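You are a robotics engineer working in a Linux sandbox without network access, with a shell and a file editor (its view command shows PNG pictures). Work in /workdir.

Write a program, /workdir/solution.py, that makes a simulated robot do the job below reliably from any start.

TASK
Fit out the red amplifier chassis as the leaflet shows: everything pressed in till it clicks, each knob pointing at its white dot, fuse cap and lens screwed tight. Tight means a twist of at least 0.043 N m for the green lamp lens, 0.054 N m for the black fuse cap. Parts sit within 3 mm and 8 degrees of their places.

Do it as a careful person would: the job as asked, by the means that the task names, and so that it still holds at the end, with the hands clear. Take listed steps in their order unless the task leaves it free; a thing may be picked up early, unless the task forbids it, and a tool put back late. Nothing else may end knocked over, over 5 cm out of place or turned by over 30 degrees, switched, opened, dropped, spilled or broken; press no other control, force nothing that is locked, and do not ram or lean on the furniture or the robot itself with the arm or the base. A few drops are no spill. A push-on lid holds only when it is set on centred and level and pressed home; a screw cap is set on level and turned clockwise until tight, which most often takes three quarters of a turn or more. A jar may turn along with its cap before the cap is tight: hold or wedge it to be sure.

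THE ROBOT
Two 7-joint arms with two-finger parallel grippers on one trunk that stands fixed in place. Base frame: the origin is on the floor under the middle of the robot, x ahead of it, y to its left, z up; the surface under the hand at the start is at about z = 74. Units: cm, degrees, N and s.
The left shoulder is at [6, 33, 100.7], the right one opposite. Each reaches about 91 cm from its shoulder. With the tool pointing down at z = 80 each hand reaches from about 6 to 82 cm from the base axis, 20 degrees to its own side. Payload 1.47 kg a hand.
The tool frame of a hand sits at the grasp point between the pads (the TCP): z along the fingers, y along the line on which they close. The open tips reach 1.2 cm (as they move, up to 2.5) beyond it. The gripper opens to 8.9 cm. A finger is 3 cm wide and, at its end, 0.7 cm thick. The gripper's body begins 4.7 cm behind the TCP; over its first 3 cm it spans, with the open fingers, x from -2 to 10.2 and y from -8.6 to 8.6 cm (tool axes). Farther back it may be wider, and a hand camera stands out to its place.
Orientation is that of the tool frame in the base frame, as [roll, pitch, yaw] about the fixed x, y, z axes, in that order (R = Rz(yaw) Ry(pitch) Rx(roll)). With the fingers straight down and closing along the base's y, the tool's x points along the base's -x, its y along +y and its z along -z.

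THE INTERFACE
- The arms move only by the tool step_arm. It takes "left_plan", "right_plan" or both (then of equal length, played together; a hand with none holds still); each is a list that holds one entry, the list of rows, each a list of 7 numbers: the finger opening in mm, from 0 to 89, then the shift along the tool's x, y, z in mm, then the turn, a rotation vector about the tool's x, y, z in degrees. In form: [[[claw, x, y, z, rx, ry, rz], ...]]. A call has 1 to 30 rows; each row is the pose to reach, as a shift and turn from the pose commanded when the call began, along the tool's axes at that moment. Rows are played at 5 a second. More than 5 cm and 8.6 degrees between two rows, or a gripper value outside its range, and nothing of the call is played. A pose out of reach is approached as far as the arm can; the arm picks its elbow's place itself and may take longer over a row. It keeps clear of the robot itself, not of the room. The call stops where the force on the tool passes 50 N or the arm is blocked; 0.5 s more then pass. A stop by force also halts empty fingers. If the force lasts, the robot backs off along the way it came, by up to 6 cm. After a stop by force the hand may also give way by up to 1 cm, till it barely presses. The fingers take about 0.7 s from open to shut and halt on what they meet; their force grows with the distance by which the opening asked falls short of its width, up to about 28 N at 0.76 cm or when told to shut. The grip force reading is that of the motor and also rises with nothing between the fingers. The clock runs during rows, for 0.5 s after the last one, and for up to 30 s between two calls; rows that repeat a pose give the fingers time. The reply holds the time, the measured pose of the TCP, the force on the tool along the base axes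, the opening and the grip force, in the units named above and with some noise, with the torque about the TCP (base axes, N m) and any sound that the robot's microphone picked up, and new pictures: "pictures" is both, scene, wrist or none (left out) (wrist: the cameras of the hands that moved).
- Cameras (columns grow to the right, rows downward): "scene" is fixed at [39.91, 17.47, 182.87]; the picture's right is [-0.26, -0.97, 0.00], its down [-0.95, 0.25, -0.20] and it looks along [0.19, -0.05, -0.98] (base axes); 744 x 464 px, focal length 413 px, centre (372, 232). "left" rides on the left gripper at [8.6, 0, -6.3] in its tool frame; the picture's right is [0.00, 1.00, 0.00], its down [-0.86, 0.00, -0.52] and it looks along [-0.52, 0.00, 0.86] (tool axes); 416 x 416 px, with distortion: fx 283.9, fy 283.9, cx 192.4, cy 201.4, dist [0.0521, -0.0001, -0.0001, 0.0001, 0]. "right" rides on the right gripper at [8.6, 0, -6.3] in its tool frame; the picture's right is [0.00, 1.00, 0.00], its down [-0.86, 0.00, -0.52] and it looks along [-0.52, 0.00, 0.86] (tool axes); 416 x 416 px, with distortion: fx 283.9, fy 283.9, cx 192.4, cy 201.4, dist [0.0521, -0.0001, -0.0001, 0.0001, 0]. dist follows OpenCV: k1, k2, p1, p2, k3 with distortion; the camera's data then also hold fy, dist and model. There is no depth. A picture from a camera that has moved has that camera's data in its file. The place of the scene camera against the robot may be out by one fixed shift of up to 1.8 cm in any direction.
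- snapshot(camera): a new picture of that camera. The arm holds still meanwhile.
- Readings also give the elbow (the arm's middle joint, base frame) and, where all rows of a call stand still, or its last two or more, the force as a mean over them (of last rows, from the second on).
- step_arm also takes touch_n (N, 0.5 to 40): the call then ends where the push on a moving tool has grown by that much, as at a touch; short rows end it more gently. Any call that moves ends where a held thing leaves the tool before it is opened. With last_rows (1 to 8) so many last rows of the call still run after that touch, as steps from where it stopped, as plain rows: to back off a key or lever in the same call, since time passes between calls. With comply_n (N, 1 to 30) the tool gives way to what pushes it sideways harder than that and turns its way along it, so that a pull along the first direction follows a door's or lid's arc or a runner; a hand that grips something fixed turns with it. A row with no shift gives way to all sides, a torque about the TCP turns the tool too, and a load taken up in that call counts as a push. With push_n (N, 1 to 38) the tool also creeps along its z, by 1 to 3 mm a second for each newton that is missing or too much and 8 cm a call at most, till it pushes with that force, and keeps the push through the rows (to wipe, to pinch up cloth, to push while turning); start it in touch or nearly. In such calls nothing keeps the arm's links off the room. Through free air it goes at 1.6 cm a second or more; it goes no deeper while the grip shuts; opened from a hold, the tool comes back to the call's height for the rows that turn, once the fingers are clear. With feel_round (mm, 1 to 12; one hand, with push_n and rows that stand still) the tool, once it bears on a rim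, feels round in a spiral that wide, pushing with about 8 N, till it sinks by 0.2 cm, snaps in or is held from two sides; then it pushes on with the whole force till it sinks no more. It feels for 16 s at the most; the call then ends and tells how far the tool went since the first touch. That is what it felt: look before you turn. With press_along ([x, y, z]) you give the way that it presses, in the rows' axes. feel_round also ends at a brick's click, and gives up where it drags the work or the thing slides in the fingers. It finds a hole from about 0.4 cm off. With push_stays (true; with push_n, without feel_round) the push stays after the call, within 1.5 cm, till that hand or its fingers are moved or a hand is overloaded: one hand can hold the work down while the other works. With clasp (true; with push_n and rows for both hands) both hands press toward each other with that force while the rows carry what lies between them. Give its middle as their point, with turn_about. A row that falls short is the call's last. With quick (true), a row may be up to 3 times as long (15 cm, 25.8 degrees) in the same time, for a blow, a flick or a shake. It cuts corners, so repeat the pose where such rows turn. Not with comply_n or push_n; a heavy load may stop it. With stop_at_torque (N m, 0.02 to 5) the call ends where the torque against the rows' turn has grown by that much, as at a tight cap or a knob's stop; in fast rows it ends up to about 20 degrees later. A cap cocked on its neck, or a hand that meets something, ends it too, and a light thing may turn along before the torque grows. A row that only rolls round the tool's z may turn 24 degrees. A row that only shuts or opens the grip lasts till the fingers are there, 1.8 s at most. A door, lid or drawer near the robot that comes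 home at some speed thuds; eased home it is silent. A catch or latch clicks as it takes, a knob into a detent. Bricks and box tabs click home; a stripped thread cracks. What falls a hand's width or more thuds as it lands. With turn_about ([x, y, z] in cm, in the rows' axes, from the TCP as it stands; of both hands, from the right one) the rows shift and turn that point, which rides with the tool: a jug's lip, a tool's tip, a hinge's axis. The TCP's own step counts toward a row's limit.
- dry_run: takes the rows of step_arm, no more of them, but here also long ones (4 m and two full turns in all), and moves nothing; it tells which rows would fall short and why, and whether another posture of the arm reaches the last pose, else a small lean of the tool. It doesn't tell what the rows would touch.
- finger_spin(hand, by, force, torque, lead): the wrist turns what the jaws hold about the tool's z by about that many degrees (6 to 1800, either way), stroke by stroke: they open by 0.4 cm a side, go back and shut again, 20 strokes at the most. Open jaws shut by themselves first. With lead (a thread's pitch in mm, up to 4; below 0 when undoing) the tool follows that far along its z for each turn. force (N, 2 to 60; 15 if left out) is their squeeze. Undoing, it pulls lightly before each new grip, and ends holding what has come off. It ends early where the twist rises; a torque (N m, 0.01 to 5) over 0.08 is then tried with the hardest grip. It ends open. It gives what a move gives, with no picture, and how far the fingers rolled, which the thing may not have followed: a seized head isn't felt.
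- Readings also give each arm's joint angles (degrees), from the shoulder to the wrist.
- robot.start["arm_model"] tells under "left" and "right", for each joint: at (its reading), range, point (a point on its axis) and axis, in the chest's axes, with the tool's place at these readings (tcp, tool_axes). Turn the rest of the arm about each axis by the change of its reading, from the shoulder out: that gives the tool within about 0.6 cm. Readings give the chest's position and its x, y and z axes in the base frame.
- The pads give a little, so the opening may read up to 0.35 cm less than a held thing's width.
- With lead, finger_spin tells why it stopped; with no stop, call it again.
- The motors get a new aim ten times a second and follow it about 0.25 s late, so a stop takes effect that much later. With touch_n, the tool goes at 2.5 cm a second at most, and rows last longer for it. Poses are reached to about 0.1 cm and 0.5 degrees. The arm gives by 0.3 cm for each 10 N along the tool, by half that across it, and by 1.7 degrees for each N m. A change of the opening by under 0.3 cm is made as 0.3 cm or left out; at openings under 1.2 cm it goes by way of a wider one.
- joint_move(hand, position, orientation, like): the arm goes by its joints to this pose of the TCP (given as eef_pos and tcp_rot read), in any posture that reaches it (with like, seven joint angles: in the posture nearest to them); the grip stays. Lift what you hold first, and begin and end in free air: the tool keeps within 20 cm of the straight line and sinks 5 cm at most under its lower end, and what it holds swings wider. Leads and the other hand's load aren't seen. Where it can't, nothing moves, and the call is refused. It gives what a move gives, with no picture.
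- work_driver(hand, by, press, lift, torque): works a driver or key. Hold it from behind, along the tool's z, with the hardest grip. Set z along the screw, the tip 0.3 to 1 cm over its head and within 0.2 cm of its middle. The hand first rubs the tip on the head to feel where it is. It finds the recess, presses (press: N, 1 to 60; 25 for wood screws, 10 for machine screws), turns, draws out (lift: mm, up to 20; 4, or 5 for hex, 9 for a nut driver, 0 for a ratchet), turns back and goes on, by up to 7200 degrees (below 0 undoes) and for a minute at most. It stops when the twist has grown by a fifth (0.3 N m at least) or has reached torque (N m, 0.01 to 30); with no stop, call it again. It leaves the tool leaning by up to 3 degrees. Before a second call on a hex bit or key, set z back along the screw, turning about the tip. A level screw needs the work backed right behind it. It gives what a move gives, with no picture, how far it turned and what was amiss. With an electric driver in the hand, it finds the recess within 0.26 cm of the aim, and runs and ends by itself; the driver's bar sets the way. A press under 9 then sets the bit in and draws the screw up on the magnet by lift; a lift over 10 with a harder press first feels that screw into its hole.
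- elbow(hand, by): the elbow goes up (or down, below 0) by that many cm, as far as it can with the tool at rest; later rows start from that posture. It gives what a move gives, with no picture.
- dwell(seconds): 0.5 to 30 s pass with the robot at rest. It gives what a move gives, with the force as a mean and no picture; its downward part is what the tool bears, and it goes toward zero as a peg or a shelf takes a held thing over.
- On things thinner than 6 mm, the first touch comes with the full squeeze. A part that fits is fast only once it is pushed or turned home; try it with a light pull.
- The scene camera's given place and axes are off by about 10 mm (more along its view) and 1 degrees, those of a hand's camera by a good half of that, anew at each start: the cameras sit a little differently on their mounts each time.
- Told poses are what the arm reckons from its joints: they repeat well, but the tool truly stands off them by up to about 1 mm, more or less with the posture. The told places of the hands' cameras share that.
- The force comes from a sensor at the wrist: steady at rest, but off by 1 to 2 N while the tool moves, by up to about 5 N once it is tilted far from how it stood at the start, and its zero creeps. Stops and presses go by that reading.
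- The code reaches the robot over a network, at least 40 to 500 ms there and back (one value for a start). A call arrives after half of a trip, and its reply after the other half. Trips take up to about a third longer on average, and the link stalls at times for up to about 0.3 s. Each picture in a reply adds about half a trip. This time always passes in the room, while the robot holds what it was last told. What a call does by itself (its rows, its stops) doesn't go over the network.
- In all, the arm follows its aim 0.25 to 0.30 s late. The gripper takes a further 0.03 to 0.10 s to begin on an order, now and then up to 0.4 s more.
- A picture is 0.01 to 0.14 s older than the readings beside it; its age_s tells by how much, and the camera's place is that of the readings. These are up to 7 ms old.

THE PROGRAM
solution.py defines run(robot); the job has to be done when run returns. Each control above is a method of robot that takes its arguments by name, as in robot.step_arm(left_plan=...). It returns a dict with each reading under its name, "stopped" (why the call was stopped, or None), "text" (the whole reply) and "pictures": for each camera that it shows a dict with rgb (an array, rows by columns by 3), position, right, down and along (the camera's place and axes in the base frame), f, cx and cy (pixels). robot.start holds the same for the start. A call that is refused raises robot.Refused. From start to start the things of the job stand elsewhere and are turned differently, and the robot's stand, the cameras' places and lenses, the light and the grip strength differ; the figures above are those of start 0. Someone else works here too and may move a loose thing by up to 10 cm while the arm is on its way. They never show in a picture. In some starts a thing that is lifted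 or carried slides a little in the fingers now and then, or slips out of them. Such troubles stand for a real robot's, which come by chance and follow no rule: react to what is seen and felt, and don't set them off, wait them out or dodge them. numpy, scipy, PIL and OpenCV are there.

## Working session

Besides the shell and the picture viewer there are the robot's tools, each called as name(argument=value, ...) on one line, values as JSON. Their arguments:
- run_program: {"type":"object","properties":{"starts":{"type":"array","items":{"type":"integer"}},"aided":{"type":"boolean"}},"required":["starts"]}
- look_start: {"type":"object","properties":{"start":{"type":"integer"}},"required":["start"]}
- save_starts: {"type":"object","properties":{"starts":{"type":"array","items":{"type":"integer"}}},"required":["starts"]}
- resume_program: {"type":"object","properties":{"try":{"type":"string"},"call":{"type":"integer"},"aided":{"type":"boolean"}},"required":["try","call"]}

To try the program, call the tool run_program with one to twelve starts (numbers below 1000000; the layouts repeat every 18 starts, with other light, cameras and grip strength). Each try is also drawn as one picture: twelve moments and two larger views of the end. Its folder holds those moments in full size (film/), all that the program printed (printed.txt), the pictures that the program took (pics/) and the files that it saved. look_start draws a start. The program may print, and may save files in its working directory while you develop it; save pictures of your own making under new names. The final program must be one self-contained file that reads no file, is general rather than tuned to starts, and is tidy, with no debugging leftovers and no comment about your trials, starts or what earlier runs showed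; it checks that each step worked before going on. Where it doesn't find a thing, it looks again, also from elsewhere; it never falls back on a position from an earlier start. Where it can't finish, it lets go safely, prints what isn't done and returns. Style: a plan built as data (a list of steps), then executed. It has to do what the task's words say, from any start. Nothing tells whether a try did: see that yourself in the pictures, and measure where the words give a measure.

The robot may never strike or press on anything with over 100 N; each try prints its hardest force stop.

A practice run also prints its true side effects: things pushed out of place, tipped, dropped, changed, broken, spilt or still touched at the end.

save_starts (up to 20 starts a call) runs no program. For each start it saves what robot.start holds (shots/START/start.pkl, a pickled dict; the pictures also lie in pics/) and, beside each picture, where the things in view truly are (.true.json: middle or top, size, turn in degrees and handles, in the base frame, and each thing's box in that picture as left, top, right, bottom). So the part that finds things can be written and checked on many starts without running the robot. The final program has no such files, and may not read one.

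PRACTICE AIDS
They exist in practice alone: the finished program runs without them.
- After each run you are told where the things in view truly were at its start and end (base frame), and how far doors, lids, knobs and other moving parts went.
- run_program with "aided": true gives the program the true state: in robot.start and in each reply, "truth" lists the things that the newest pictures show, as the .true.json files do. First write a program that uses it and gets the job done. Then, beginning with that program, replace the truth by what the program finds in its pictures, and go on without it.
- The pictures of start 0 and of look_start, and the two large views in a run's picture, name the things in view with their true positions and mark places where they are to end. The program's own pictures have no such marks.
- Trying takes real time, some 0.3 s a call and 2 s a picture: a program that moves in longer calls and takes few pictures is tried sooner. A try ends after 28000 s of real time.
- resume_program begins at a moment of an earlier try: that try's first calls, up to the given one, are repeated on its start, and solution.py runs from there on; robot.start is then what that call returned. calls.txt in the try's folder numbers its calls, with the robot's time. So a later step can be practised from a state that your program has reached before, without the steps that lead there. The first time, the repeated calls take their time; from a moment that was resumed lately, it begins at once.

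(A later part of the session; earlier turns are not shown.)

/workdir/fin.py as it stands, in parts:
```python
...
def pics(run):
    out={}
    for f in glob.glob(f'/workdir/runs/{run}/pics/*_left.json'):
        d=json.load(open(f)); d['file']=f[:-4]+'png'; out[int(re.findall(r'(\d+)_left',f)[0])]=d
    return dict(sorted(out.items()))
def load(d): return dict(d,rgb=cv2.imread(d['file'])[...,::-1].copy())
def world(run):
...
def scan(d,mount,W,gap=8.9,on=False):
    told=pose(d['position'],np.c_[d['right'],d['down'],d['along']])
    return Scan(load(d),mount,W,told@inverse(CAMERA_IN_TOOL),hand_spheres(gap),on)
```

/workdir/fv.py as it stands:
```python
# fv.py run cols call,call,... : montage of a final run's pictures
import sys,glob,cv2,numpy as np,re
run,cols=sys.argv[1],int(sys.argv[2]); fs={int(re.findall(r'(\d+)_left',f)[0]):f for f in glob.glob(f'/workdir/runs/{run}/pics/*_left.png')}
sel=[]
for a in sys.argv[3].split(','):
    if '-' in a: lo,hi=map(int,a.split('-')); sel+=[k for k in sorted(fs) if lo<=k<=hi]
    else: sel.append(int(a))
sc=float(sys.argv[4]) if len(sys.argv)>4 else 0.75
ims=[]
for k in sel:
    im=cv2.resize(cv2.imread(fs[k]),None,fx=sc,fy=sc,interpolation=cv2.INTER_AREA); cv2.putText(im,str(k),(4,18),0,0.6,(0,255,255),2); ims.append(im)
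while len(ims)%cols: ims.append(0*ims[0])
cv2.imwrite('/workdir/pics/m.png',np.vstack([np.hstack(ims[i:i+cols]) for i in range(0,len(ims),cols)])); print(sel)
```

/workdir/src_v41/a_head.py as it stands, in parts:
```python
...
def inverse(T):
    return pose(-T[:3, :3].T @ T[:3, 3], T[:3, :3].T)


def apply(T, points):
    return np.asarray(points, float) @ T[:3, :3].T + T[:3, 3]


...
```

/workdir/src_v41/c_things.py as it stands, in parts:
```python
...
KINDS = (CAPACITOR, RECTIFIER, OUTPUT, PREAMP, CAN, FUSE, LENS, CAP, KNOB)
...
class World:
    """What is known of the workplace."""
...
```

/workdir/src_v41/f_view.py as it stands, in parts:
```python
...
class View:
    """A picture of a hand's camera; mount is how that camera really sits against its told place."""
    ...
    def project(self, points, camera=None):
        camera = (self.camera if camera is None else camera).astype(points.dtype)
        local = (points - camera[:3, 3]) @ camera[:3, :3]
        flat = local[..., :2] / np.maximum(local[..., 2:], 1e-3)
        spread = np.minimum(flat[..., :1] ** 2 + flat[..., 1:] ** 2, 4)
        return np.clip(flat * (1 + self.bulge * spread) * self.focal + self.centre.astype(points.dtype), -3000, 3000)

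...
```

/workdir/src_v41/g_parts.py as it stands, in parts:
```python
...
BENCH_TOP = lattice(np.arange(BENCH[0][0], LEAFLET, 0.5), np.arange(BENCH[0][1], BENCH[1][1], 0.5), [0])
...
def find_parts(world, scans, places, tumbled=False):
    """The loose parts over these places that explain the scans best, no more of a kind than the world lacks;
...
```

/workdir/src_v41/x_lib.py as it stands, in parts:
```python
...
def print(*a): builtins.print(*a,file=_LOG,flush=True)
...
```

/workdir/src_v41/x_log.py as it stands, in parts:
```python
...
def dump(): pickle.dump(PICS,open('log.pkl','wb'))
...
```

View /workdir/pics/m.png

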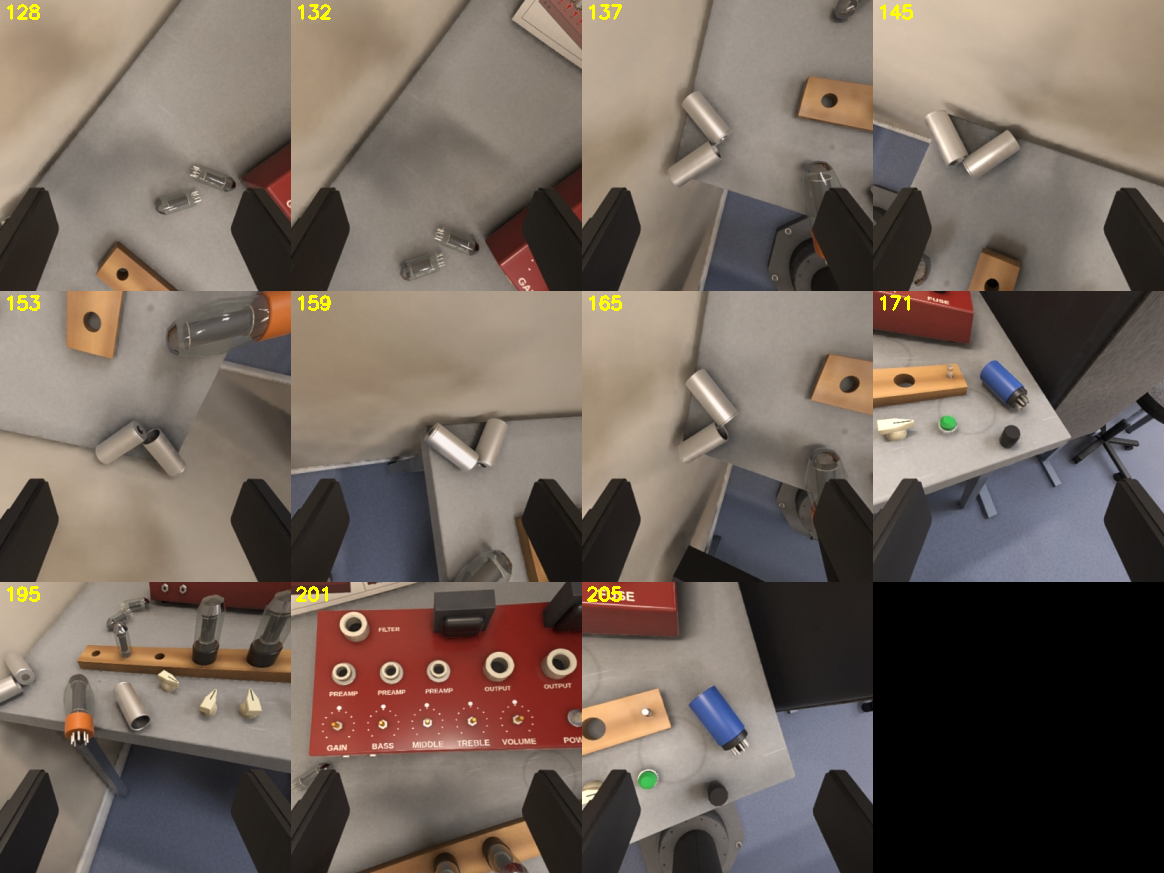

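```bash
cd /workdir && cat src/d_hand.py; cat mock2.py
```

```text
# ---------------------------------------------------------------- moving a hand

class Hand:
    """One arm with its gripper: straight moves by rows, and swings by joints round the obstacles."""

    def __init__(self, robot, side, readings):
        self.robot, self.side, self.readings = robot, side, readings
        self.arm = Arm(robot.start, side)
        self.opening = min(self.gap, 8.9)
        self.load = np.zeros((0, 4))
        self.other, self.clicked = None, False
        self.rest = self.joints             # where it waits while the other hand works
        self.shunned = []                   # postures that the robot would not take
        self.random = np.random.default_rng(0)

    def read(self, name):
        return np.array(self.readings[f"{self.side}_{name}"], float)

    @property
    def pose(self):
        return pose(self.read("eef_pos"), Rotation.from_euler("xyz", self.read("tcp_rot"), degrees=True).as_matrix())

    @property
    def joints(self):
        return self.read("joint angles")

    @property
    def gap(self):
        return float(self.read("finger_gap"))

    @property
    def laden(self):
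        return self.gap > self.opening + 0.25 and self.read("grasp_force") > 8

    def call(self, control, **arguments):
        self.readings.update(getattr(self.robot, control)(**arguments))
        heard = self.readings["text"].partition("heard:")[2].partition("\n")[0]
        self.clicked |= "snap" in heard or "click" in heard
        if heard: log('    heard', heard[:80])  #L
        return not self.readings["stopped"]

    def play(self, shifts, turns, **options):
        """One call of rows, given in cm and degrees along the tool's axes; False where it was stopped."""
        rows = np.c_[np.full(len(shifts), 10.0 * self.opening), 10 * np.array(shifts), turns]
        return self.call("step_arm", **{f"{self.side}_plan": [rows.tolist()]}, **options)

    def move(self, target, step=2.0, **options):
        """Goes straight to the target; False where it was stopped on the way."""
        for _ in range(6):
            change = inverse(self.pose) @ target
            shift, spin = change[:3, 3], rotvec(change[:3, :3])
            rows = int(max(np.linalg.norm(shift) / step, np.linalg.norm(spin) / 6)) + 1
            share = np.arange(1, min(rows, 30) + 1)[:, None] / rows
            if not self.play(share * shift, share * spin, **options):
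                return False
            if rows <= 30:
                break
        return True

    def shift(self, by, step=2.0, **options):
        return self.move(shifted(self.pose, by), step, **options)

    def approach(self, target, step, touch):
        """Goes straight down to the target until it touches something; tells how high over that it ends."""
        short = np.inf
        for _ in range(4):
            before = short
            self.move(target, step, touch_n=touch)
            short = apart(self.pose, target)[0]
            if short < 0.12 or before - short < 0.15:
                break
        return (self.pose - target)[2, 3]

    def grip(self, opening):
        """Drives the fingers toward this opening and tells where they halt."""
        self.opening = float(np.clip(opening, 0, 8.9))
        self.play(np.zeros((4, 3)), np.zeros((4, 3)))
        return self.gap

    def wrench(self, readings=3):
        """Force and torque on the tool at rest, along its own axes."""
        taken = []
        for _ in range(readings):
            self.call("dwell", seconds=0.5)
            taken.append([self.read("wrist_force"), self.read("ft_torque")])
        return np.mean(taken, 0) @ self.pose[:3, :3]

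    def force(self, zero):
        """The force on the tool, in the base frame, over that of the wrench zero."""
        return self.read("wrist_force") - self.pose[:3, :3] @ zero[0]

    def twist(self, wrench, axis):
        """The torque of this wrench about the upright through a point."""
        force, torque = wrench @ self.pose[:3, :3].T
        return torque[2] + np.cross(self.pose[:3, 3] - axis, force)[2] / 100

    def bear_down(self, zero, centre):
        """Presses a little harder, straight down over this point."""
        aside = 0.02 * self.force(zero) + 0.5 * (centre - self.pose[:3, 3])
        self.shift((*aside[:2], -0.25), 0.15)

    def ease(self, zero):
        """Gives way until the tool no longer presses on anything."""
        for _ in range(12):
            if np.linalg.norm(self.force(zero)) < 4:
                break
            self.shift(0.025 * self.force(zero), 0.3)

    def haul(self, step, zero):
        """Makes this small move in the base frame with a gripped load, bearing it a little and letting it turn."""
        torque = self.read("ft_torque") - self.pose[:3, :3] @ zero[1]
        target = nudged(step @ self.pose, (0, 0, 0.8 * torque[2]))[0]
        self.move(shifted(target, 0.012 * (self.force(zero)[2] + 7) * Z), 0.15)

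    def turn_down(self, axis, degrees, **options):
        """Turns clockwise about the upright through this point; False where it was stopped."""
        start, rows = self.pose, int(np.ceil(abs(degrees) / 2))
        pivot = apply(inverse(start), (*axis[:2], start[2, 3]))
        turns = np.outer(np.arange(1, rows + 1) * -degrees / rows, start[2, :3])
        return self.play(np.zeros((rows, 3)), turns, turn_about=pivot.tolist(), **options)

    def feel_in(self, force, radius):
        """Presses straight down, feeling round for the hole."""
        self.play(np.zeros((3, 3)), np.zeros((3, 3)), push_n=force, feel_round=10 * radius,
                  press_along=(-self.pose[2, :3]).tolist())

    def clearance(self, q, solids, gap=None, load=None):
        """The least gap between the arm, the hand or its load and anything else, for a batch of postures."""
        links, tools = self.arm.spheres(q)
        hand = hand_spheres(self.gap if gap is None else gap)
        spheres = np.r_[hand, self.load if load is None else load]
        radii, housing = ARM_SPHERES[:, 4], hand[HOUSING:]
        room = np.minimum(solids.clearance(links, LINK_ROOM), solids.gaps(tools, spheres))
        front = np.concatenate([links[:, -4:], carried(tools, housing)], 1)
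        front_radii = np.r_[radii[-4:], housing[:, 3]]
        column = np.broadcast_to(self.arm.shoulder - np.outer((0, 9, 18), Z), (len(links), 3, 3))
        own = sphere_gaps(front, front_radii, np.concatenate([links[:, :7], column], 1), np.r_[radii[:7], 8, 7, 7])
        far_links, far_tool = self.other.arm.spheres(self.other.rest)
        far, far_radii = np.concatenate([far_links, carried(far_tool, housing)], 1), np.r_[radii, housing[:, 3]]
        other = sphere_gaps(np.concatenate([links, front], 1), np.r_[radii, front_radii], far, far_radii)
        shunned = [np.abs(np.atleast_2d(q) - posture).max(1) / 4 - 3 for posture in self.shunned]
        return np.minimum.reduce([room, own - 1.5, other - 5, *shunned])

    def posture(self, poses, solids, gap=None):
        """The best posture at the first pose from which rows lead through the others, or None."""
        arm, now = self.arm, self.joints
        q, reached = arm.solve(np.r_[arm.seeds(poses[0]), [now]], poses[0], 50)
        q = q[reached]
        if not len(q):
            return None
        way, fine = arm.follow(q, poses)
        flat = way.reshape(-1, 7)
        agility = arm.agility(flat).reshape(len(q), -1).min(1)
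        clear = self.clearance(flat, Solids(), gap, np.zeros((0, 4)))
        clear = np.minimum(clear, solids.clearance(arm.spheres(flat)[0], LINK_ROOM) - 0.5)
        clear = clear.reshape(len(q), -1).min(1)
        fine &= (agility > (2.5 if len(poses) > 1 else 1.0)) & (clear > 0)
        cost = (4 * np.maximum(0, 1 - agility / 5) - 0.5 * np.minimum(clear, 2) + np.abs(q - now).sum(1) / 200
                + np.abs(q[:, [2, 4, 6]]).max(1) / 100 + np.abs(q[:, 2]) / 100)
        return q[np.argmin(np.where(fine, cost, np.inf))] if fine.any() else None

    def route(self, goal, groups):
        """Postures between which the joints may run evenly to the goal, or None: two trees grown till they meet."""
        start = self.joints
        ends = [self.clearance(np.array([start, goal]), group) for group in groups]
        patience = 10       # within so many degrees from a tight end, the way has to gain a cm of room
        middle, span = (f(self.arm.forward([start, goal])[:, :3, 3], axis=0) for f in (np.mean, np.ptp))
        leeway = span / 2 + ((3.5, 8, 3) if len(self.load) else 100)    # a load is carried low and over the bench
        middle += 2 * X

        def free(a, b):
            q = np.linspace(a, b, int(np.abs(a - b).max() / 1.5) + 2)
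            if (np.abs(self.arm.forward(q)[:, :3, 3] - middle) > leeway).any():
                return False
            slack = np.abs(q[:, None] - [start, goal]).max(2) / patience - 0.15
            return all((self.clearance(q, group) >= np.minimum((end + slack).min(1), 1.8)).all()
                       for group, end in zip(groups, ends))

        if free(start, goal):
            return [goal]
        trees = [[(start, None)], [(goal, None)]]
        low = np.maximum(np.minimum(start, goal) - 40, self.arm.low)
        high = np.minimum(np.maximum(start, goal) + 40, self.arm.high)
        for n in range(1500):
            aim, patience, leeway = self.random.uniform(low, high), max(10, n / 10), leeway + 0.02
            near = min(trees[n % 2], key=lambda node: np.linalg.norm(node[0] - aim))
            if n % 4 > 1:       # little shifts of the tool find the way out of a tight place
                nearby = pose(self.random.normal((0, 0, 2), 2)) @ self.arm.forward(near[0])
                aim = self.arm.solve(near[0], nearby, 6)[0][0]
            new = near[0] + (aim - near[0]) * min(1, self.random.uniform(5, 25) / (np.abs(aim - near[0]).max() + 0.1))
            if not free(near[0], new):
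                continue
            trees[n % 2].append((new, near))
            meet = min(trees[1 - n % 2], key=lambda node: np.linalg.norm(node[0] - new))
            if free(new, meet[0]):
                halves = []
                for node in ((new, near), meet)[::1 - 2 * (n % 2)]:
                    halves.append([])
                    while node:
                        halves[-1].append(node[0])
                        node = node[1]
                way, out = halves[0][::-1] + halves[1], []
                while len(way) > 1:
                    way = way[next(k for k in range(len(way) - 1, 0, -1) if k == 1 or free(way[0], way[k])):]
                    out.append(way[0])
                return out
        return None

    def climb(self, groups):
        """Goes straight up out of a tight place, as far as that helps."""
        q, rooms = self.joints, []
        for height in range(15):
            way, fine = self.arm.follow(q, [shifted(self.arm.forward(self.joints)[0], height * Z)])
            q, room = way[0, 0], np.array([self.clearance(way[0], group)[0] for group in groups])
            if height and (not fine[0] or self.arm.agility(q)[0] < 2 or room[0] < min(rooms[0][0] - 0.2, 1)):
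                break
            rooms.append(room)
        least = np.min(rooms, 1)
        height = np.argmax(least >= min(1.5, least.max() - 0.2))
        if height:
            self.shift(height * Z, 1.5)

    def swing(self, goal, *groups):
        """Goes to a posture, round the first group of solids and as far as may be round the others."""
        if np.abs(goal - self.joints).max() > 3:
            self.climb(groups)
        for _ in range(4):
            way = self.route(goal, groups)
            if way and all(map(self.run_joints, way)):
                return
            if not way or np.array_equal(self.shunned[-1], goal):
                break
        log('    no way', self.joints, goal.round(0), way is None)  #L
        self.shunned.append(goal)
        raise NoWay("the arm finds no way")

    def run_joints(self, goal, splits=0):
        """One leg of a route, in pieces that keep the tool near a straight line; False where the arm strays."""
        start = self.joints
        tools = self.arm.forward(np.linspace(start, goal, 9))
        track = tools[:, :3, 3]
        bow = np.linalg.norm(track - np.linspace(track[0], track[-1], 9), axis=1).max()
        sag = min(track[0, 2], track[-1, 2]) - track[:, 2].min()
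        if splits < 5 and (bow > 8 or sag > 2 or np.abs(goal - start).max() > 100):
            return self.run_joints((start + goal) / 2, splits + 1) and self.run_joints(goal, splits + 1)
        try:
            if not self.call("joint_move", hand=self.side, position=track[-1].tolist(), like=goal.tolist(),
                             orientation=Rotation.from_matrix(tools[-1, :3, :3]).as_euler("xyz", True).tolist()):
                log('    halted', start, goal.round(0), self.joints)  #L
                raise Trouble("the arm was stopped on its way")
            if np.ptp(self.arm.spheres([self.joints, goal])[0], axis=0).max() < 2.5:
                return True
            log('    strayed', goal.round(0), self.joints)  #L
        except self.robot.Refused:
            log('    refused', start, goal.round(0), splits)  #L
            if splits < 2:
                return self.run_joints((start + goal) / 2, 2) and self.run_joints(goal, 2)
        self.shunned.append(goal)
        return False

    def go(self, poses, *groups):
        """Swings to the first of these poses that it can take; False if there is none."""
        solids = sum(groups, Solids())
        spheres = np.r_[hand_spheres(self.gap), self.load]
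        poses = np.array(poses)
        fine = self.arm.within_reach(poses) & (solids.gaps(poses, spheres) > 1.5)
        postures = (self.posture([T], solids) for T in poses[fine])
        for q in islice((q for q in postures if q is not None), 5):
            with suppress(NoWay):
                self.swing(q, *groups)
                return True
        return False
from common import *
for f in ('d_hand','e_plan'): exec(compile(open(f'/workdir/src/{f}.py').read(),f'/workdir/src/{f}.py','exec'))
from multiprocessing import Pool
WORLDS=pickle.load(open('worlds.pkl','rb'))
class R: pass
def setup(s):
    r=R(); r.start=pickle.load(open(f'shots/{s}/start.pkl','rb')); rd=dict(r.start)
    h,o=Hand(r,'left',rd),Hand(r,'right',rd); h.other,o.other=o,h
    T=pose((22,-30,108),pointing(20)); q,ok=o.arm.solve(o.arm.seeds(T),T,60); rd['right_joint angles']=q[ok][np.argmin(np.abs(q[ok]-o.joints).sum(1))]; o.rest=o.joints
    B,C,P=WORLDS[s]; W=World(B.copy(),C.copy()); W.parts=[Part(KINDS[k],f.copy(),ft) for k,f,ft in P]
    return h,W,Planner(h,W),rd
def gtag(m):
    g=m.grasp; t=np.degrees(np.arcsin(m.pick.frame[2,1]))
    return ('E' if g.width!=m.part.kind.width else f"{np.degrees(np.arccos(min(1,-g.tool[2,2]))):.0f}"+('' if g.firm else 'w'))+(f't{t:.0f}' if abs(t)>3 else '')
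def short(k): return k.name.split()[-1][:4] if k.name.split()[-1]!='valve' else k.name[:3]
def bx(W,m): return '' if m.put.goal.place=='rack' else '@%.0f,%.0f'%tuple(apply(inverse(W.bench),m.part.middle)[:2])
def one(s):
    h,W,PL,rd=setup(s); out=[f'L{s}:']; t0=time.time()
    for _ in range(5):
        lim=PL.reach_limits(); pulls=[] if lim is None else PL.pulls(lim)
        if not pulls: out.append('' if lim is None else 'STILLFAR'); break
        W.reserved=Solids([box(*CHASSIS,f) for _,fs in pulls for f in fs])
        for _ in range(8):
            try: m=PL.clearing_move()
            except Trouble: out.append('!NOCLEAR'); break
            if not m: break
            m.part.frame=m.put.frame; out.append(f'[{short(m.part.kind)}{gtag(m)}>{m.put.goal.place[:2]}{bx(W,m)}]')
        hd,fs=pulls[0]; g=PL.handle_grip(hd)
        out.append(f'PULL{len(pulls)}({hd[0][0]}/{hd[1]},{g and round(np.degrees(np.arccos(min(1,-g.tool[2,2]))))},{(fs[-1]-W.chassis)[:2,3].round(1)},{heading(fs[-1][:3,0]):.0f})'); W.move_chassis(fs[-1])
    W.reserved=Solids(); pickle.dump((W.bench,W.chassis),open(f'/tmp/ch{s}.pkl','wb'))
    for step in PLAN:
        o=short(step.kind)
        for n in range(5):
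            try: m=PL.next_move(step)
            except Trouble as e:
                p=W.loose(step.kind)[0]; o+=f'!FAIL{apply(inverse(W.bench),p.middle)[:2].round(0)}{"s" if p.stands else "l"}'; p.frame=W.seat(step); p.fitted=True; break
            W.left.setdefault(m.part,[]).append(m.part.frame); m.part.frame=m.put.frame; rd['left_joint angles']=m.put.q
            if m.put.goal.place=='seat': m.part.fitted=True; o+=f'{gtag(m)}'+('!' if min(m.pick.q[5],m.put.q[5])<-70 else '')+(f'/{m.put.goal.sweep}' if step.torque else ''); break
            o+=f'[{"" if m.part.kind is step.kind else short(m.part.kind)}{gtag(m)}>{m.put.goal.place[:2]}{"s" if m.part.stands else "l"}{bx(W,m)}]'
        else:
            p=W.loose(step.kind)[0]; o+=f'!LOOP{apply(inverse(W.bench),p.middle)[:2].round(0)}'; p.frame=W.seat(step); p.fitted=True
        out.append(o)
    return ' '.join(out)+f' ({time.time()-t0:.0f}s)'
if __name__=='__main__':
    for o in Pool(2).imap(one,[int(a) for a in sys.argv[1:]] or sorted(WORLDS)): print(o,flush=True)
```

```bash
cd /workdir && python3 fv.py 042_start210 4 205-262 0.7
```

```text
[205, 208, 213, 230, 233, 236, 240, 243, 246, 249, 252, 256, 262]
```

View /workdir/pics/m.png

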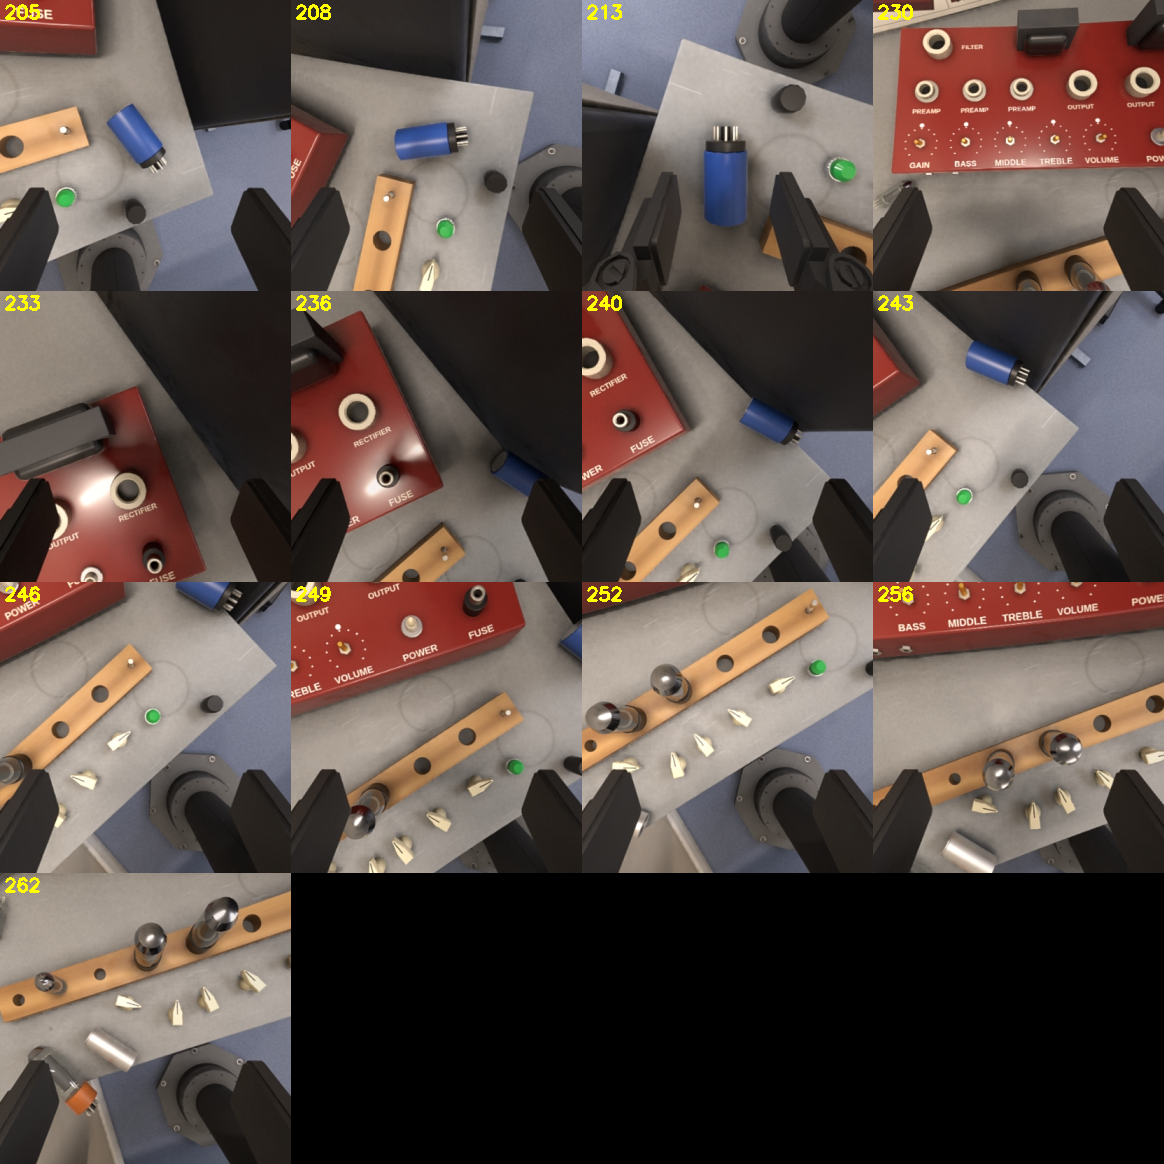

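```bash
cd /workdir && ls shots | tr '\n' ' '; python3 - <<'EOF'
import cv2,glob,numpy as np
fs=[f'runs/0{r}_start{s}/film/' for r,ss in (('40',range(200,206)),('42',range(206,212))) for s in ss]
fs+= sorted(glob.glob('runs/038*/film/'))[:8]
ims=[]
for d in fs:
    f=sorted(glob.glob(d+'*.png'))
    if not f: continue
    im=cv2.resize(cv2.imread(f[0]),(400,250),interpolation=cv2.INTER_AREA); im=np.clip((im/255.)**0.65*255,0,255).astype(np.uint8); cv2.putText(im,d.split('/')[1][9:],(4,18),0,0.6,(0,255,255),2); ims.append(im)
while len(ims)%4: ims.append(0*ims[0])
cv2.imwrite('pics/m.png',np.vstack([np.hstack(ims[i:i+4]) for i in range(0,len(ims),4)]))
EOF
```

```text
0 1 10 102 11 12 13 14 15 16 17 2 3 4 5 6 7 8 9 
```

View /workdir/pics/m.png

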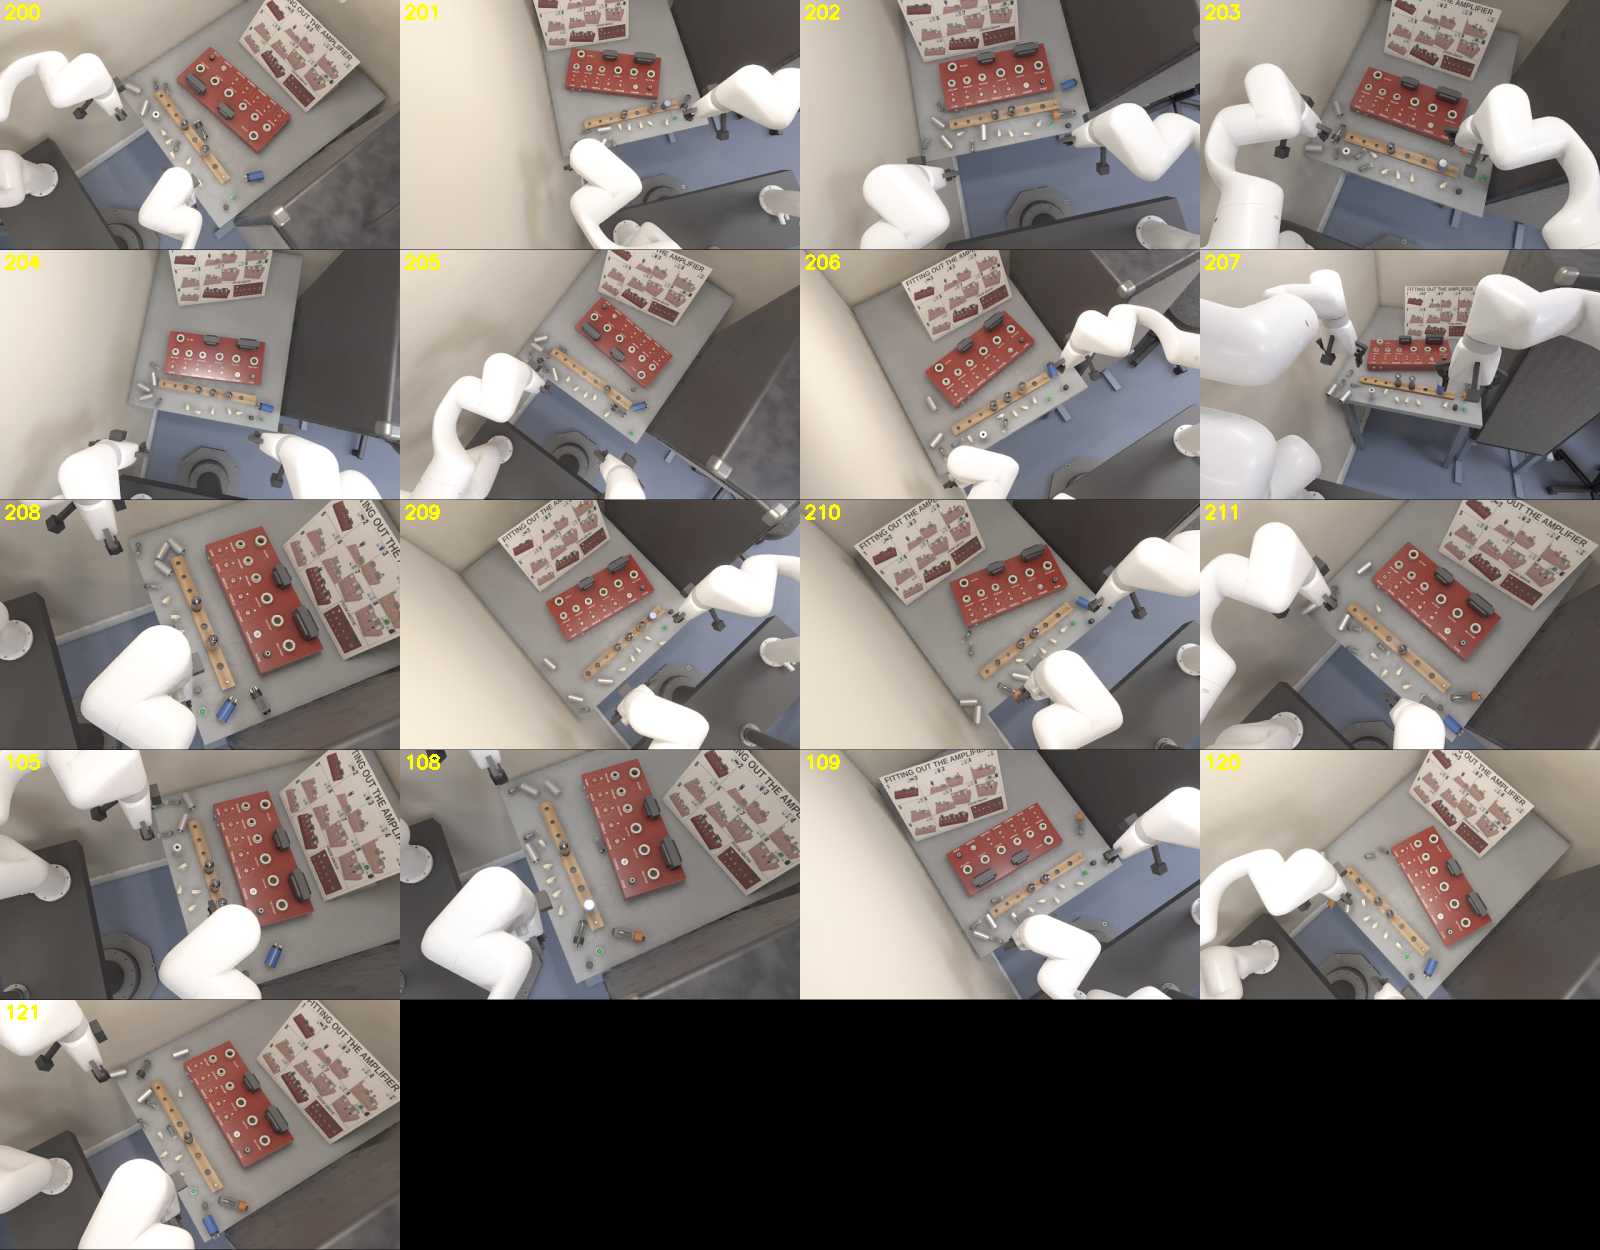

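```bash
cd /workdir && cat > w32.py <<'EOF'
from fin import *
run='042_start210'; P=pics(run); b,ch,mount=world(run); W=World(b,ch); print(b,ch)
ks=[k for k in P if 233<=k<=300][:15]; S=[scan(P[k],mount,W) for k in ks]
parts=find_parts(W,S,apply(W.bench,BENCH_TOP)); pickle.dump((b,ch,[(KINDS.index(p.kind),p.frame,False) for p in parts]),open('/tmp/w210.pkl','wb'))
for p in parts: print(p.kind.name,apply(inverse(b),p.middle),p.frame[:3,2],round(float(p.belief),2))
ims=[]
for k in (171,205,208,233,236,240,243,246):
    v=View(load(P[k]),mount); im=cv2.imread(P[k]['file']); im=np.clip((im/255.)**0.5*255,0,255).astype(np.uint8).copy()
    def line(a,c,col):
        pts=v.project(apply(b,np.linspace(a,c,30))); 
        for u in pts: cv2.circle(im,(int(u[0]),int(u[1])),1,col,-1)
    line((-11.5,-13.5,0),(30,-13.5,0),(0,255,0)); line((-11.5,-15,0),(30,-15,0),(0,0,255))
    for x in (-4,0): line((x,-15,-30),(x,-15,15),(255,255,0))
    cv2.putText(im,str(k),(4,18),0,0.6,(0,255,255),2); ims.append(im)
cv2.imwrite('pics/m.png',np.vstack([np.hstack(ims[i:i+4]) for i in (0,4)]))
EOF
time OMP_NUM_THREADS=2 python3 w32.py; cat src/b_robot.py | sed -n '1,206p'
```

```text
[[ 1.    0.    0.   52.45]
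 [-0.    1.    0.   -8.15]
 [ 0.    0.    1.   74.11]
 [ 0.    0.    0.    1.  ]] [[-0.26  0.97  0.   74.45]
 [-0.97 -0.26  0.    5.14]
 [ 0.    0.    1.   74.11]
 [ 0.    0.    0.    1.  ]]
shielding can [-4.62 53.76  1.35] [-0.59 -0.81  0.  ] 1.16
fuse [-0.02  0.02  1.6 ] [0. 0. 1.] 1.13
preamp valve [-0.   36.36  3.7 ] [0. 0. 1.] 1.12
shielding can [-10.18  53.88   1.35] [-0.75  0.66  0.  ] 1.11
filter capacitor [  0.4  -13.1    1.75] [0.96 0.29 0.  ] 1.1
preamp valve [10.88 41.36  1.  ] [-0.83  0.55  0.  ] 1.08
fuse cap [-10.36  -4.08   1.2 ] [0. 0. 1.] 1.06
knob [-5.84  7.4   1.  ] [0. 0. 1.] 1.05
preamp valve [16.02 39.62  1.  ] [ 0.3  -0.95  0.  ] 1.05
output valve [ 0.08 25.04  4.8 ] [0. 0. 1.] 1.04
knob [-4.36 29.06  1.  ] [0. 0. 1.] 1.01
shielding can [-9.25 32.74  1.35] [-0.78 -0.62  0.  ] 1.0
knob [-6.68 13.72  1.  ] [0. 0. 1.] 1.0
output valve [ 0.06 18.4   4.8 ] [0. 0. 1.] 0.99
knob [-7.2  19.38  1.  ] [0. 0. 1.] 0.98
lamp lens [-6.62  2.12  0.85] [0. 0. 1.] 0.95
knob [-7.64 23.66  1.  ] [0. 0. 1.] 0.91
rectifier valve [-11.06  39.28   1.82] [0.9  0.43 0.05] 0.91

# ---------------------------------------------------------------- the robot's body

# Spheres round the left arm with all joints at zero: link, offset from the shoulder, radius.
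ARM_SPHERES = np.array([
    (1, 0, -7.5, 1, 6.3), (1, 0, -7.5, 10, 6.2), (1, 0, -1, 11, 5.8), (1, 0, 0, 17, 5.2),
    (2, 0.5, 0, 23, 5.3), (2, 5.3, -2.5, 29.3, 5.8), (3, 5.3, 6, 29.3, 5.8), (3, 1.4, 6, 33.7, 5.4),
    (3, -2.5, 6, 38, 5.7), (3, -2.5, 0, 38.5, 5.4), (3, -2.5, 0, 44, 4.8),
    (4, -2.5, 0.5, 49, 4.7), (4, -2.5, 4, 53, 3.4), (4, -2.5, 6.5, 56.5, 3.1), (4, -2.5, 6.8, 60, 3.5),
    (4, -2.5, 5.5, 63.5, 4.5), (5, -2.5, -1.5, 63.5, 5.0), (5, -6.5, 0, 64.8, 4.9),
    (5, -9.8, 0, 64.3, 5.0), (5, -10.1, 0, 68.5, 4.4)])
LINK_ROOM = ARM_SPHERES[:, 4] + np.where(np.arange(len(ARM_SPHERES)) < 15, 3.0, 1.0)     # radii with a safe margin
CAMERA_IN_TOOL = pose((8.6, 0, -6.3), np.c_[Y, unit((-0.8562, 0, -0.5166)), unit((-0.5166, 0, 0.8562))])
PAD_LENGTH = 3.8
BODY = 40               # the hand's spheres from this one on lie behind the pads
HOUSING = -24           # and from this one on behind the fingers


def tip_reach(gap):
    """How far the finger tips stand beyond the TCP at this opening."""
    return np.sqrt(5.5 ** 2 - (gap / 2 - 0.9) ** 2) - 3.0


def hand_spheres(gap):
    """Spheres (x, y, z, radius) that fill the gripper and its camera, in tool axes."""
    tip, half = tip_reach(gap), gap / 2
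    swing = np.arcsin((half - 0.9) / 5.5) + 0.3
    out = [(x * (1.55 - r), s * (half + r), tip - back, r) for s in (-1, 1) for x in (-1, -0.33, 0.33, 1)
           for back, r in ((0.35, 0.35), (0.95, 0.4), (1.7, 0.5), (2.5, 0.52), (3.3, 0.55))]
    for s in (-1, 1):
        out += [(x, s * (half + 1.1), tip - 4.5, 0.8) for x in (-0.8, 0.8)]
        out += [(x, s * (1.3 + share * (half - 0.7)), share * (tip + 3) - 8.4, 0.65)
                for x in (-1.4, 0, 1.4) for share in (0.5, 0.75)]
        out += [(0, s * (half + 2.5), tip - 6.0, 1.0),
                (0, s * (3.5 + 5.3 * np.sin(swing)), -9.06 + 5.3 * np.cos(swing), 0.9)]
    out += [(x, y, -5.6, 1.0) for x in (-1.1, 1.1) for y in np.linspace(-4, 4, 6)]
    for z, r in ((-7.3, 2.5), (-10, 3.0), (-12.7, 3.5)):
        out += [(0, y * (5.2 - r), z, r) for y in (-1, 0, 1)]
    out += [(0, 0, -16.5, 4.2), (0, 4.6, -16.3, 1.5), (0, -4.6, -16.3, 1.5),
            (9.3, 0, -7.4, 2.2), (7, 0, -9.2, 0.9), (5, 0, -10.6, 0.9)]
    out += [(-5.1, y, z, 1.6) for y in (-0.9, 0.9) for z in (-8.3, -10.3)]
    return np.array(out)


class Arm:
    """Kinematics of one arm; every method takes a batch of postures."""

    def __init__(self, start, side):
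        model = start["arm_model"][side]
        points, axes = np.array(model["point"], float), unit(model["axis"])
        tool = pose(model["tcp"], np.array(model["tool_axes"], float).T)
        for j, angle in enumerate(model["at"]):
            R = turn(axes[j], -angle)
            back = pose(points[j] - R @ points[j], R)
            points[j + 1:], axes[j + 1:] = apply(back, points[j + 1:]), axes[j + 1:] @ R.T
            tool = back @ tool
        chest = np.array(start["chest position"], float)
        self.points, self.axes = points + chest, np.round(axes)
        self.tool = pose(tool[:3, 3] + chest, np.round(tool[:3, :3]))
        self.shoulder = self.points[0]
        self.mirror = 1 if side == "left" else -1
        self.low, self.high = (np.array(model["range"], float) + [6, -6]).T
        self.low[[0, 2, 3, 5]], self.high[[0, 2, 3]] = (-125, -120, 24, -70), (125, 120, 155)
        self.link = ARM_SPHERES[:, 0].astype(int)
        self.centres = ARM_SPHERES[:, 1:4] * [1, self.mirror, 1] + self.shoulder
        self.cross = np.array([np.cross(np.eye(3), a) for a in self.axes])

    def frames(self, q):
        q = np.radians(np.atleast_2d(q))[..., None, None]
        step = np.tile(np.eye(4), (len(q), 7, 1, 1))
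        step[..., :3, :3] += np.sin(q) * self.cross + (1 - np.cos(q)) * (self.cross @ self.cross)
        step[..., :3, 3] = self.points - (step[..., :3, :3] @ self.points[..., None])[..., 0]
        for j in range(1, 7):
            step[:, j] = step[:, j - 1] @ step[:, j]
        return step

    def forward(self, q):
        return self.frames(q)[:, 6] @ self.tool

    def spheres(self, q):
        """Centres of the arm's spheres, and the tool's poses."""
        F = self.frames(q)
        L = F[:, self.link]
        return (L[..., :3, :3] @ self.centres[..., None])[..., 0] + L[..., :3, 3], F[:, 6] @ self.tool

    def jacobian(self, F):
        axes = (F[..., :3, :3] @ self.axes[..., None])[..., 0]
        points = (F[..., :3, :3] @ self.points[..., None])[..., 0] + F[..., :3, 3]
        tip = (F[:, 6] @ self.tool)[:, None, :3, 3]
        return np.concatenate([np.cross(axes, tip - points), 20 * axes], 2)

    def agility(self, q):
        """How far the postures are from a singular one."""
        return np.linalg.svd(self.jacobian(self.frames(q)), compute_uv=False)[:, -1]

    def solve(self, q, target, rounds=40):
        """Postures near q that put the tool at the target(s), and whether each got there."""
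        q = np.array(np.atleast_2d(q), float)
        target = np.broadcast_to(target, (len(q), 4, 4))
        miss = np.full(len(q), np.inf)
        live = np.arange(len(q))
        for _ in range(rounds):
            F = self.frames(q[live])
            T, goal = F[:, 6] @ self.tool, target[live]
            spin = Rotation.from_matrix(goal[:, :3, :3] @ T[:, :3, :3].transpose(0, 2, 1)).as_rotvec()
            error = np.c_[goal[:, :3, 3] - T[:, :3, 3], 20 * spin]
            miss[live] = np.linalg.norm(error, axis=1)
            going = miss[live] > 0.01
            if not going.any():
                break
            live, J, error = live[going], self.jacobian(F[going]), error[going]
            error *= np.minimum(1, 12 / miss[live])[:, None]
            change = J @ np.linalg.solve(J.transpose(0, 2, 1) @ J + 0.4 * np.eye(6), error[..., None])
            q[live] = np.clip(q[live] + np.degrees(change[..., 0]), self.low, self.high)
        return q, miss < 0.05

    def follow(self, q, poses):
        """The postures that rows through these poses lead to, and whether all were reached."""
        q = np.atleast_2d(q)
        way, fine = [], np.ones(len(q), bool)
        for T in poses:
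            nxt, reached = self.solve(q, T, 12)
            fine &= reached & (np.abs(nxt - q).max(1) < 25)
            q = nxt
            way.append(q)
        return np.stack(way, 1), fine

    def seeds(self, target):
        """Elbow-up postures to start from, with the wrist bent either way."""
        wrist = target[:3, 3] - 24.7 * target[:3, 2] - self.shoulder
        base = -self.mirror * heading(wrist)
        reach = np.clip(np.linalg.norm(wrist), 25, 64)
        lift, bend = np.interp(reach, [25, 45, 64], [-40, 5, 60]), np.interp(reach, [25, 45, 64], [140, 110, 40])
        return np.array([(base + a, lift, -1.3 * a, bend, j5, j6, j7)
                         for a in (-50, -25, 0, 25, 50) for j5, j6 in ((0, 50), (0, -40), (-110, 40), (110, 40))
                         for j7 in (-90, 90)])

    def within_reach(self, targets, spare=0.0):
        """A quick test that leaves out poses which no posture can reach."""
        z = targets[:, :3, 2]
        d = targets[:, :3, 3] - 24.67 * z - self.shoulder
        axial = (d * z).sum(1)
        radial = np.sqrt(np.maximum((d * d).sum(1) - axial ** 2, 0))
        return np.hypot(radial - 7.6, axial) < 64.6 - spare


# ---------------------------------------------------------------- obstacles

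class Solids:
    """Boxes (pose, half sizes) and cylinders (pose of the middle, radius, half length)."""

    def __init__(self, boxes=(), cylinders=()):
        self.boxes, self.cylinders = list(boxes), list(cylinders)

    def __add__(self, other):
        return Solids(self.boxes + other.boxes, self.cylinders + other.cylinders)

    def grown(self, by):
        return Solids([(T, half + by) for T, half in self.boxes], [(T, r + by, h + by) for T, r, h in self.cylinders])

    def clearance(self, centres, radii):
        """The least gap between the solids and each of a batch of sphere sets."""
        least = np.full(len(centres), 4.0)
        centres = centres.astype(np.float32)
        middle = centres.mean(1)
        span = np.linalg.norm(centres - middle[:, None], axis=2).max(1) + radii.max()
        for T, *size in self.boxes + self.cylinders:
            near = np.flatnonzero(self.distance(middle, T, size) - span < least)
            if len(near):
                gaps = (self.distance(centres[near], T, size) - radii).min(1)
                least[near] = np.minimum(least[near], gaps)
        return least

    def gaps(self, frames, spheres):
        """The least gap between the solids and these spheres (x, y, z, radius), for each frame that carries them."""
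        return self.clearance(carried(frames, spheres), spheres[:, 3])

    @staticmethod
    def distance(points, T, size):
        local = (points - T[:3, 3].astype(np.float32)) @ T[:3, :3].astype(np.float32)
        x, y, z = np.abs(local[..., 0]), np.abs(local[..., 1]), np.abs(local[..., 2])
        if len(size) == 1:
            out = [x - float(size[0][0]), y - float(size[0][1]), z - float(size[0][2])]
        else:
            out = [np.hypot(x, y) - float(size[0]), z - float(size[1])]
        outside = np.sqrt(sum(np.maximum(o, 0) ** 2 for o in out))
        return outside + np.minimum(np.maximum.reduce(out), 0)


def box(low, high, frame=np.eye(4)):
    low, high = np.array(low, float), np.array(high, float)
    return frame @ pose((low + high) / 2), (high - low) / 2


def cylinder(frame, radius, bottom, top):
    return frame @ pose((0, 0, (bottom + top) / 2)), radius, (top - bottom) / 2


def carried(poses, spheres):
    """Centres of spheres given in tool axes, for a batch of tool poses."""
    return spheres[:, :3] @ poses[:, :3, :3].transpose(0, 2, 1) + poses[:, None, :3, 3]


def sphere_gaps(a, a_radii, b, b_radii):
    """The least gap between two batches of sphere sets."""
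    return (np.linalg.norm(a[:, :, None] - b[:, None], axis=3) - a_radii[:, None] - b_radii).min((1, 2))
real	0m27.416s
user	0m28.437s
sys	0m1.734s
```

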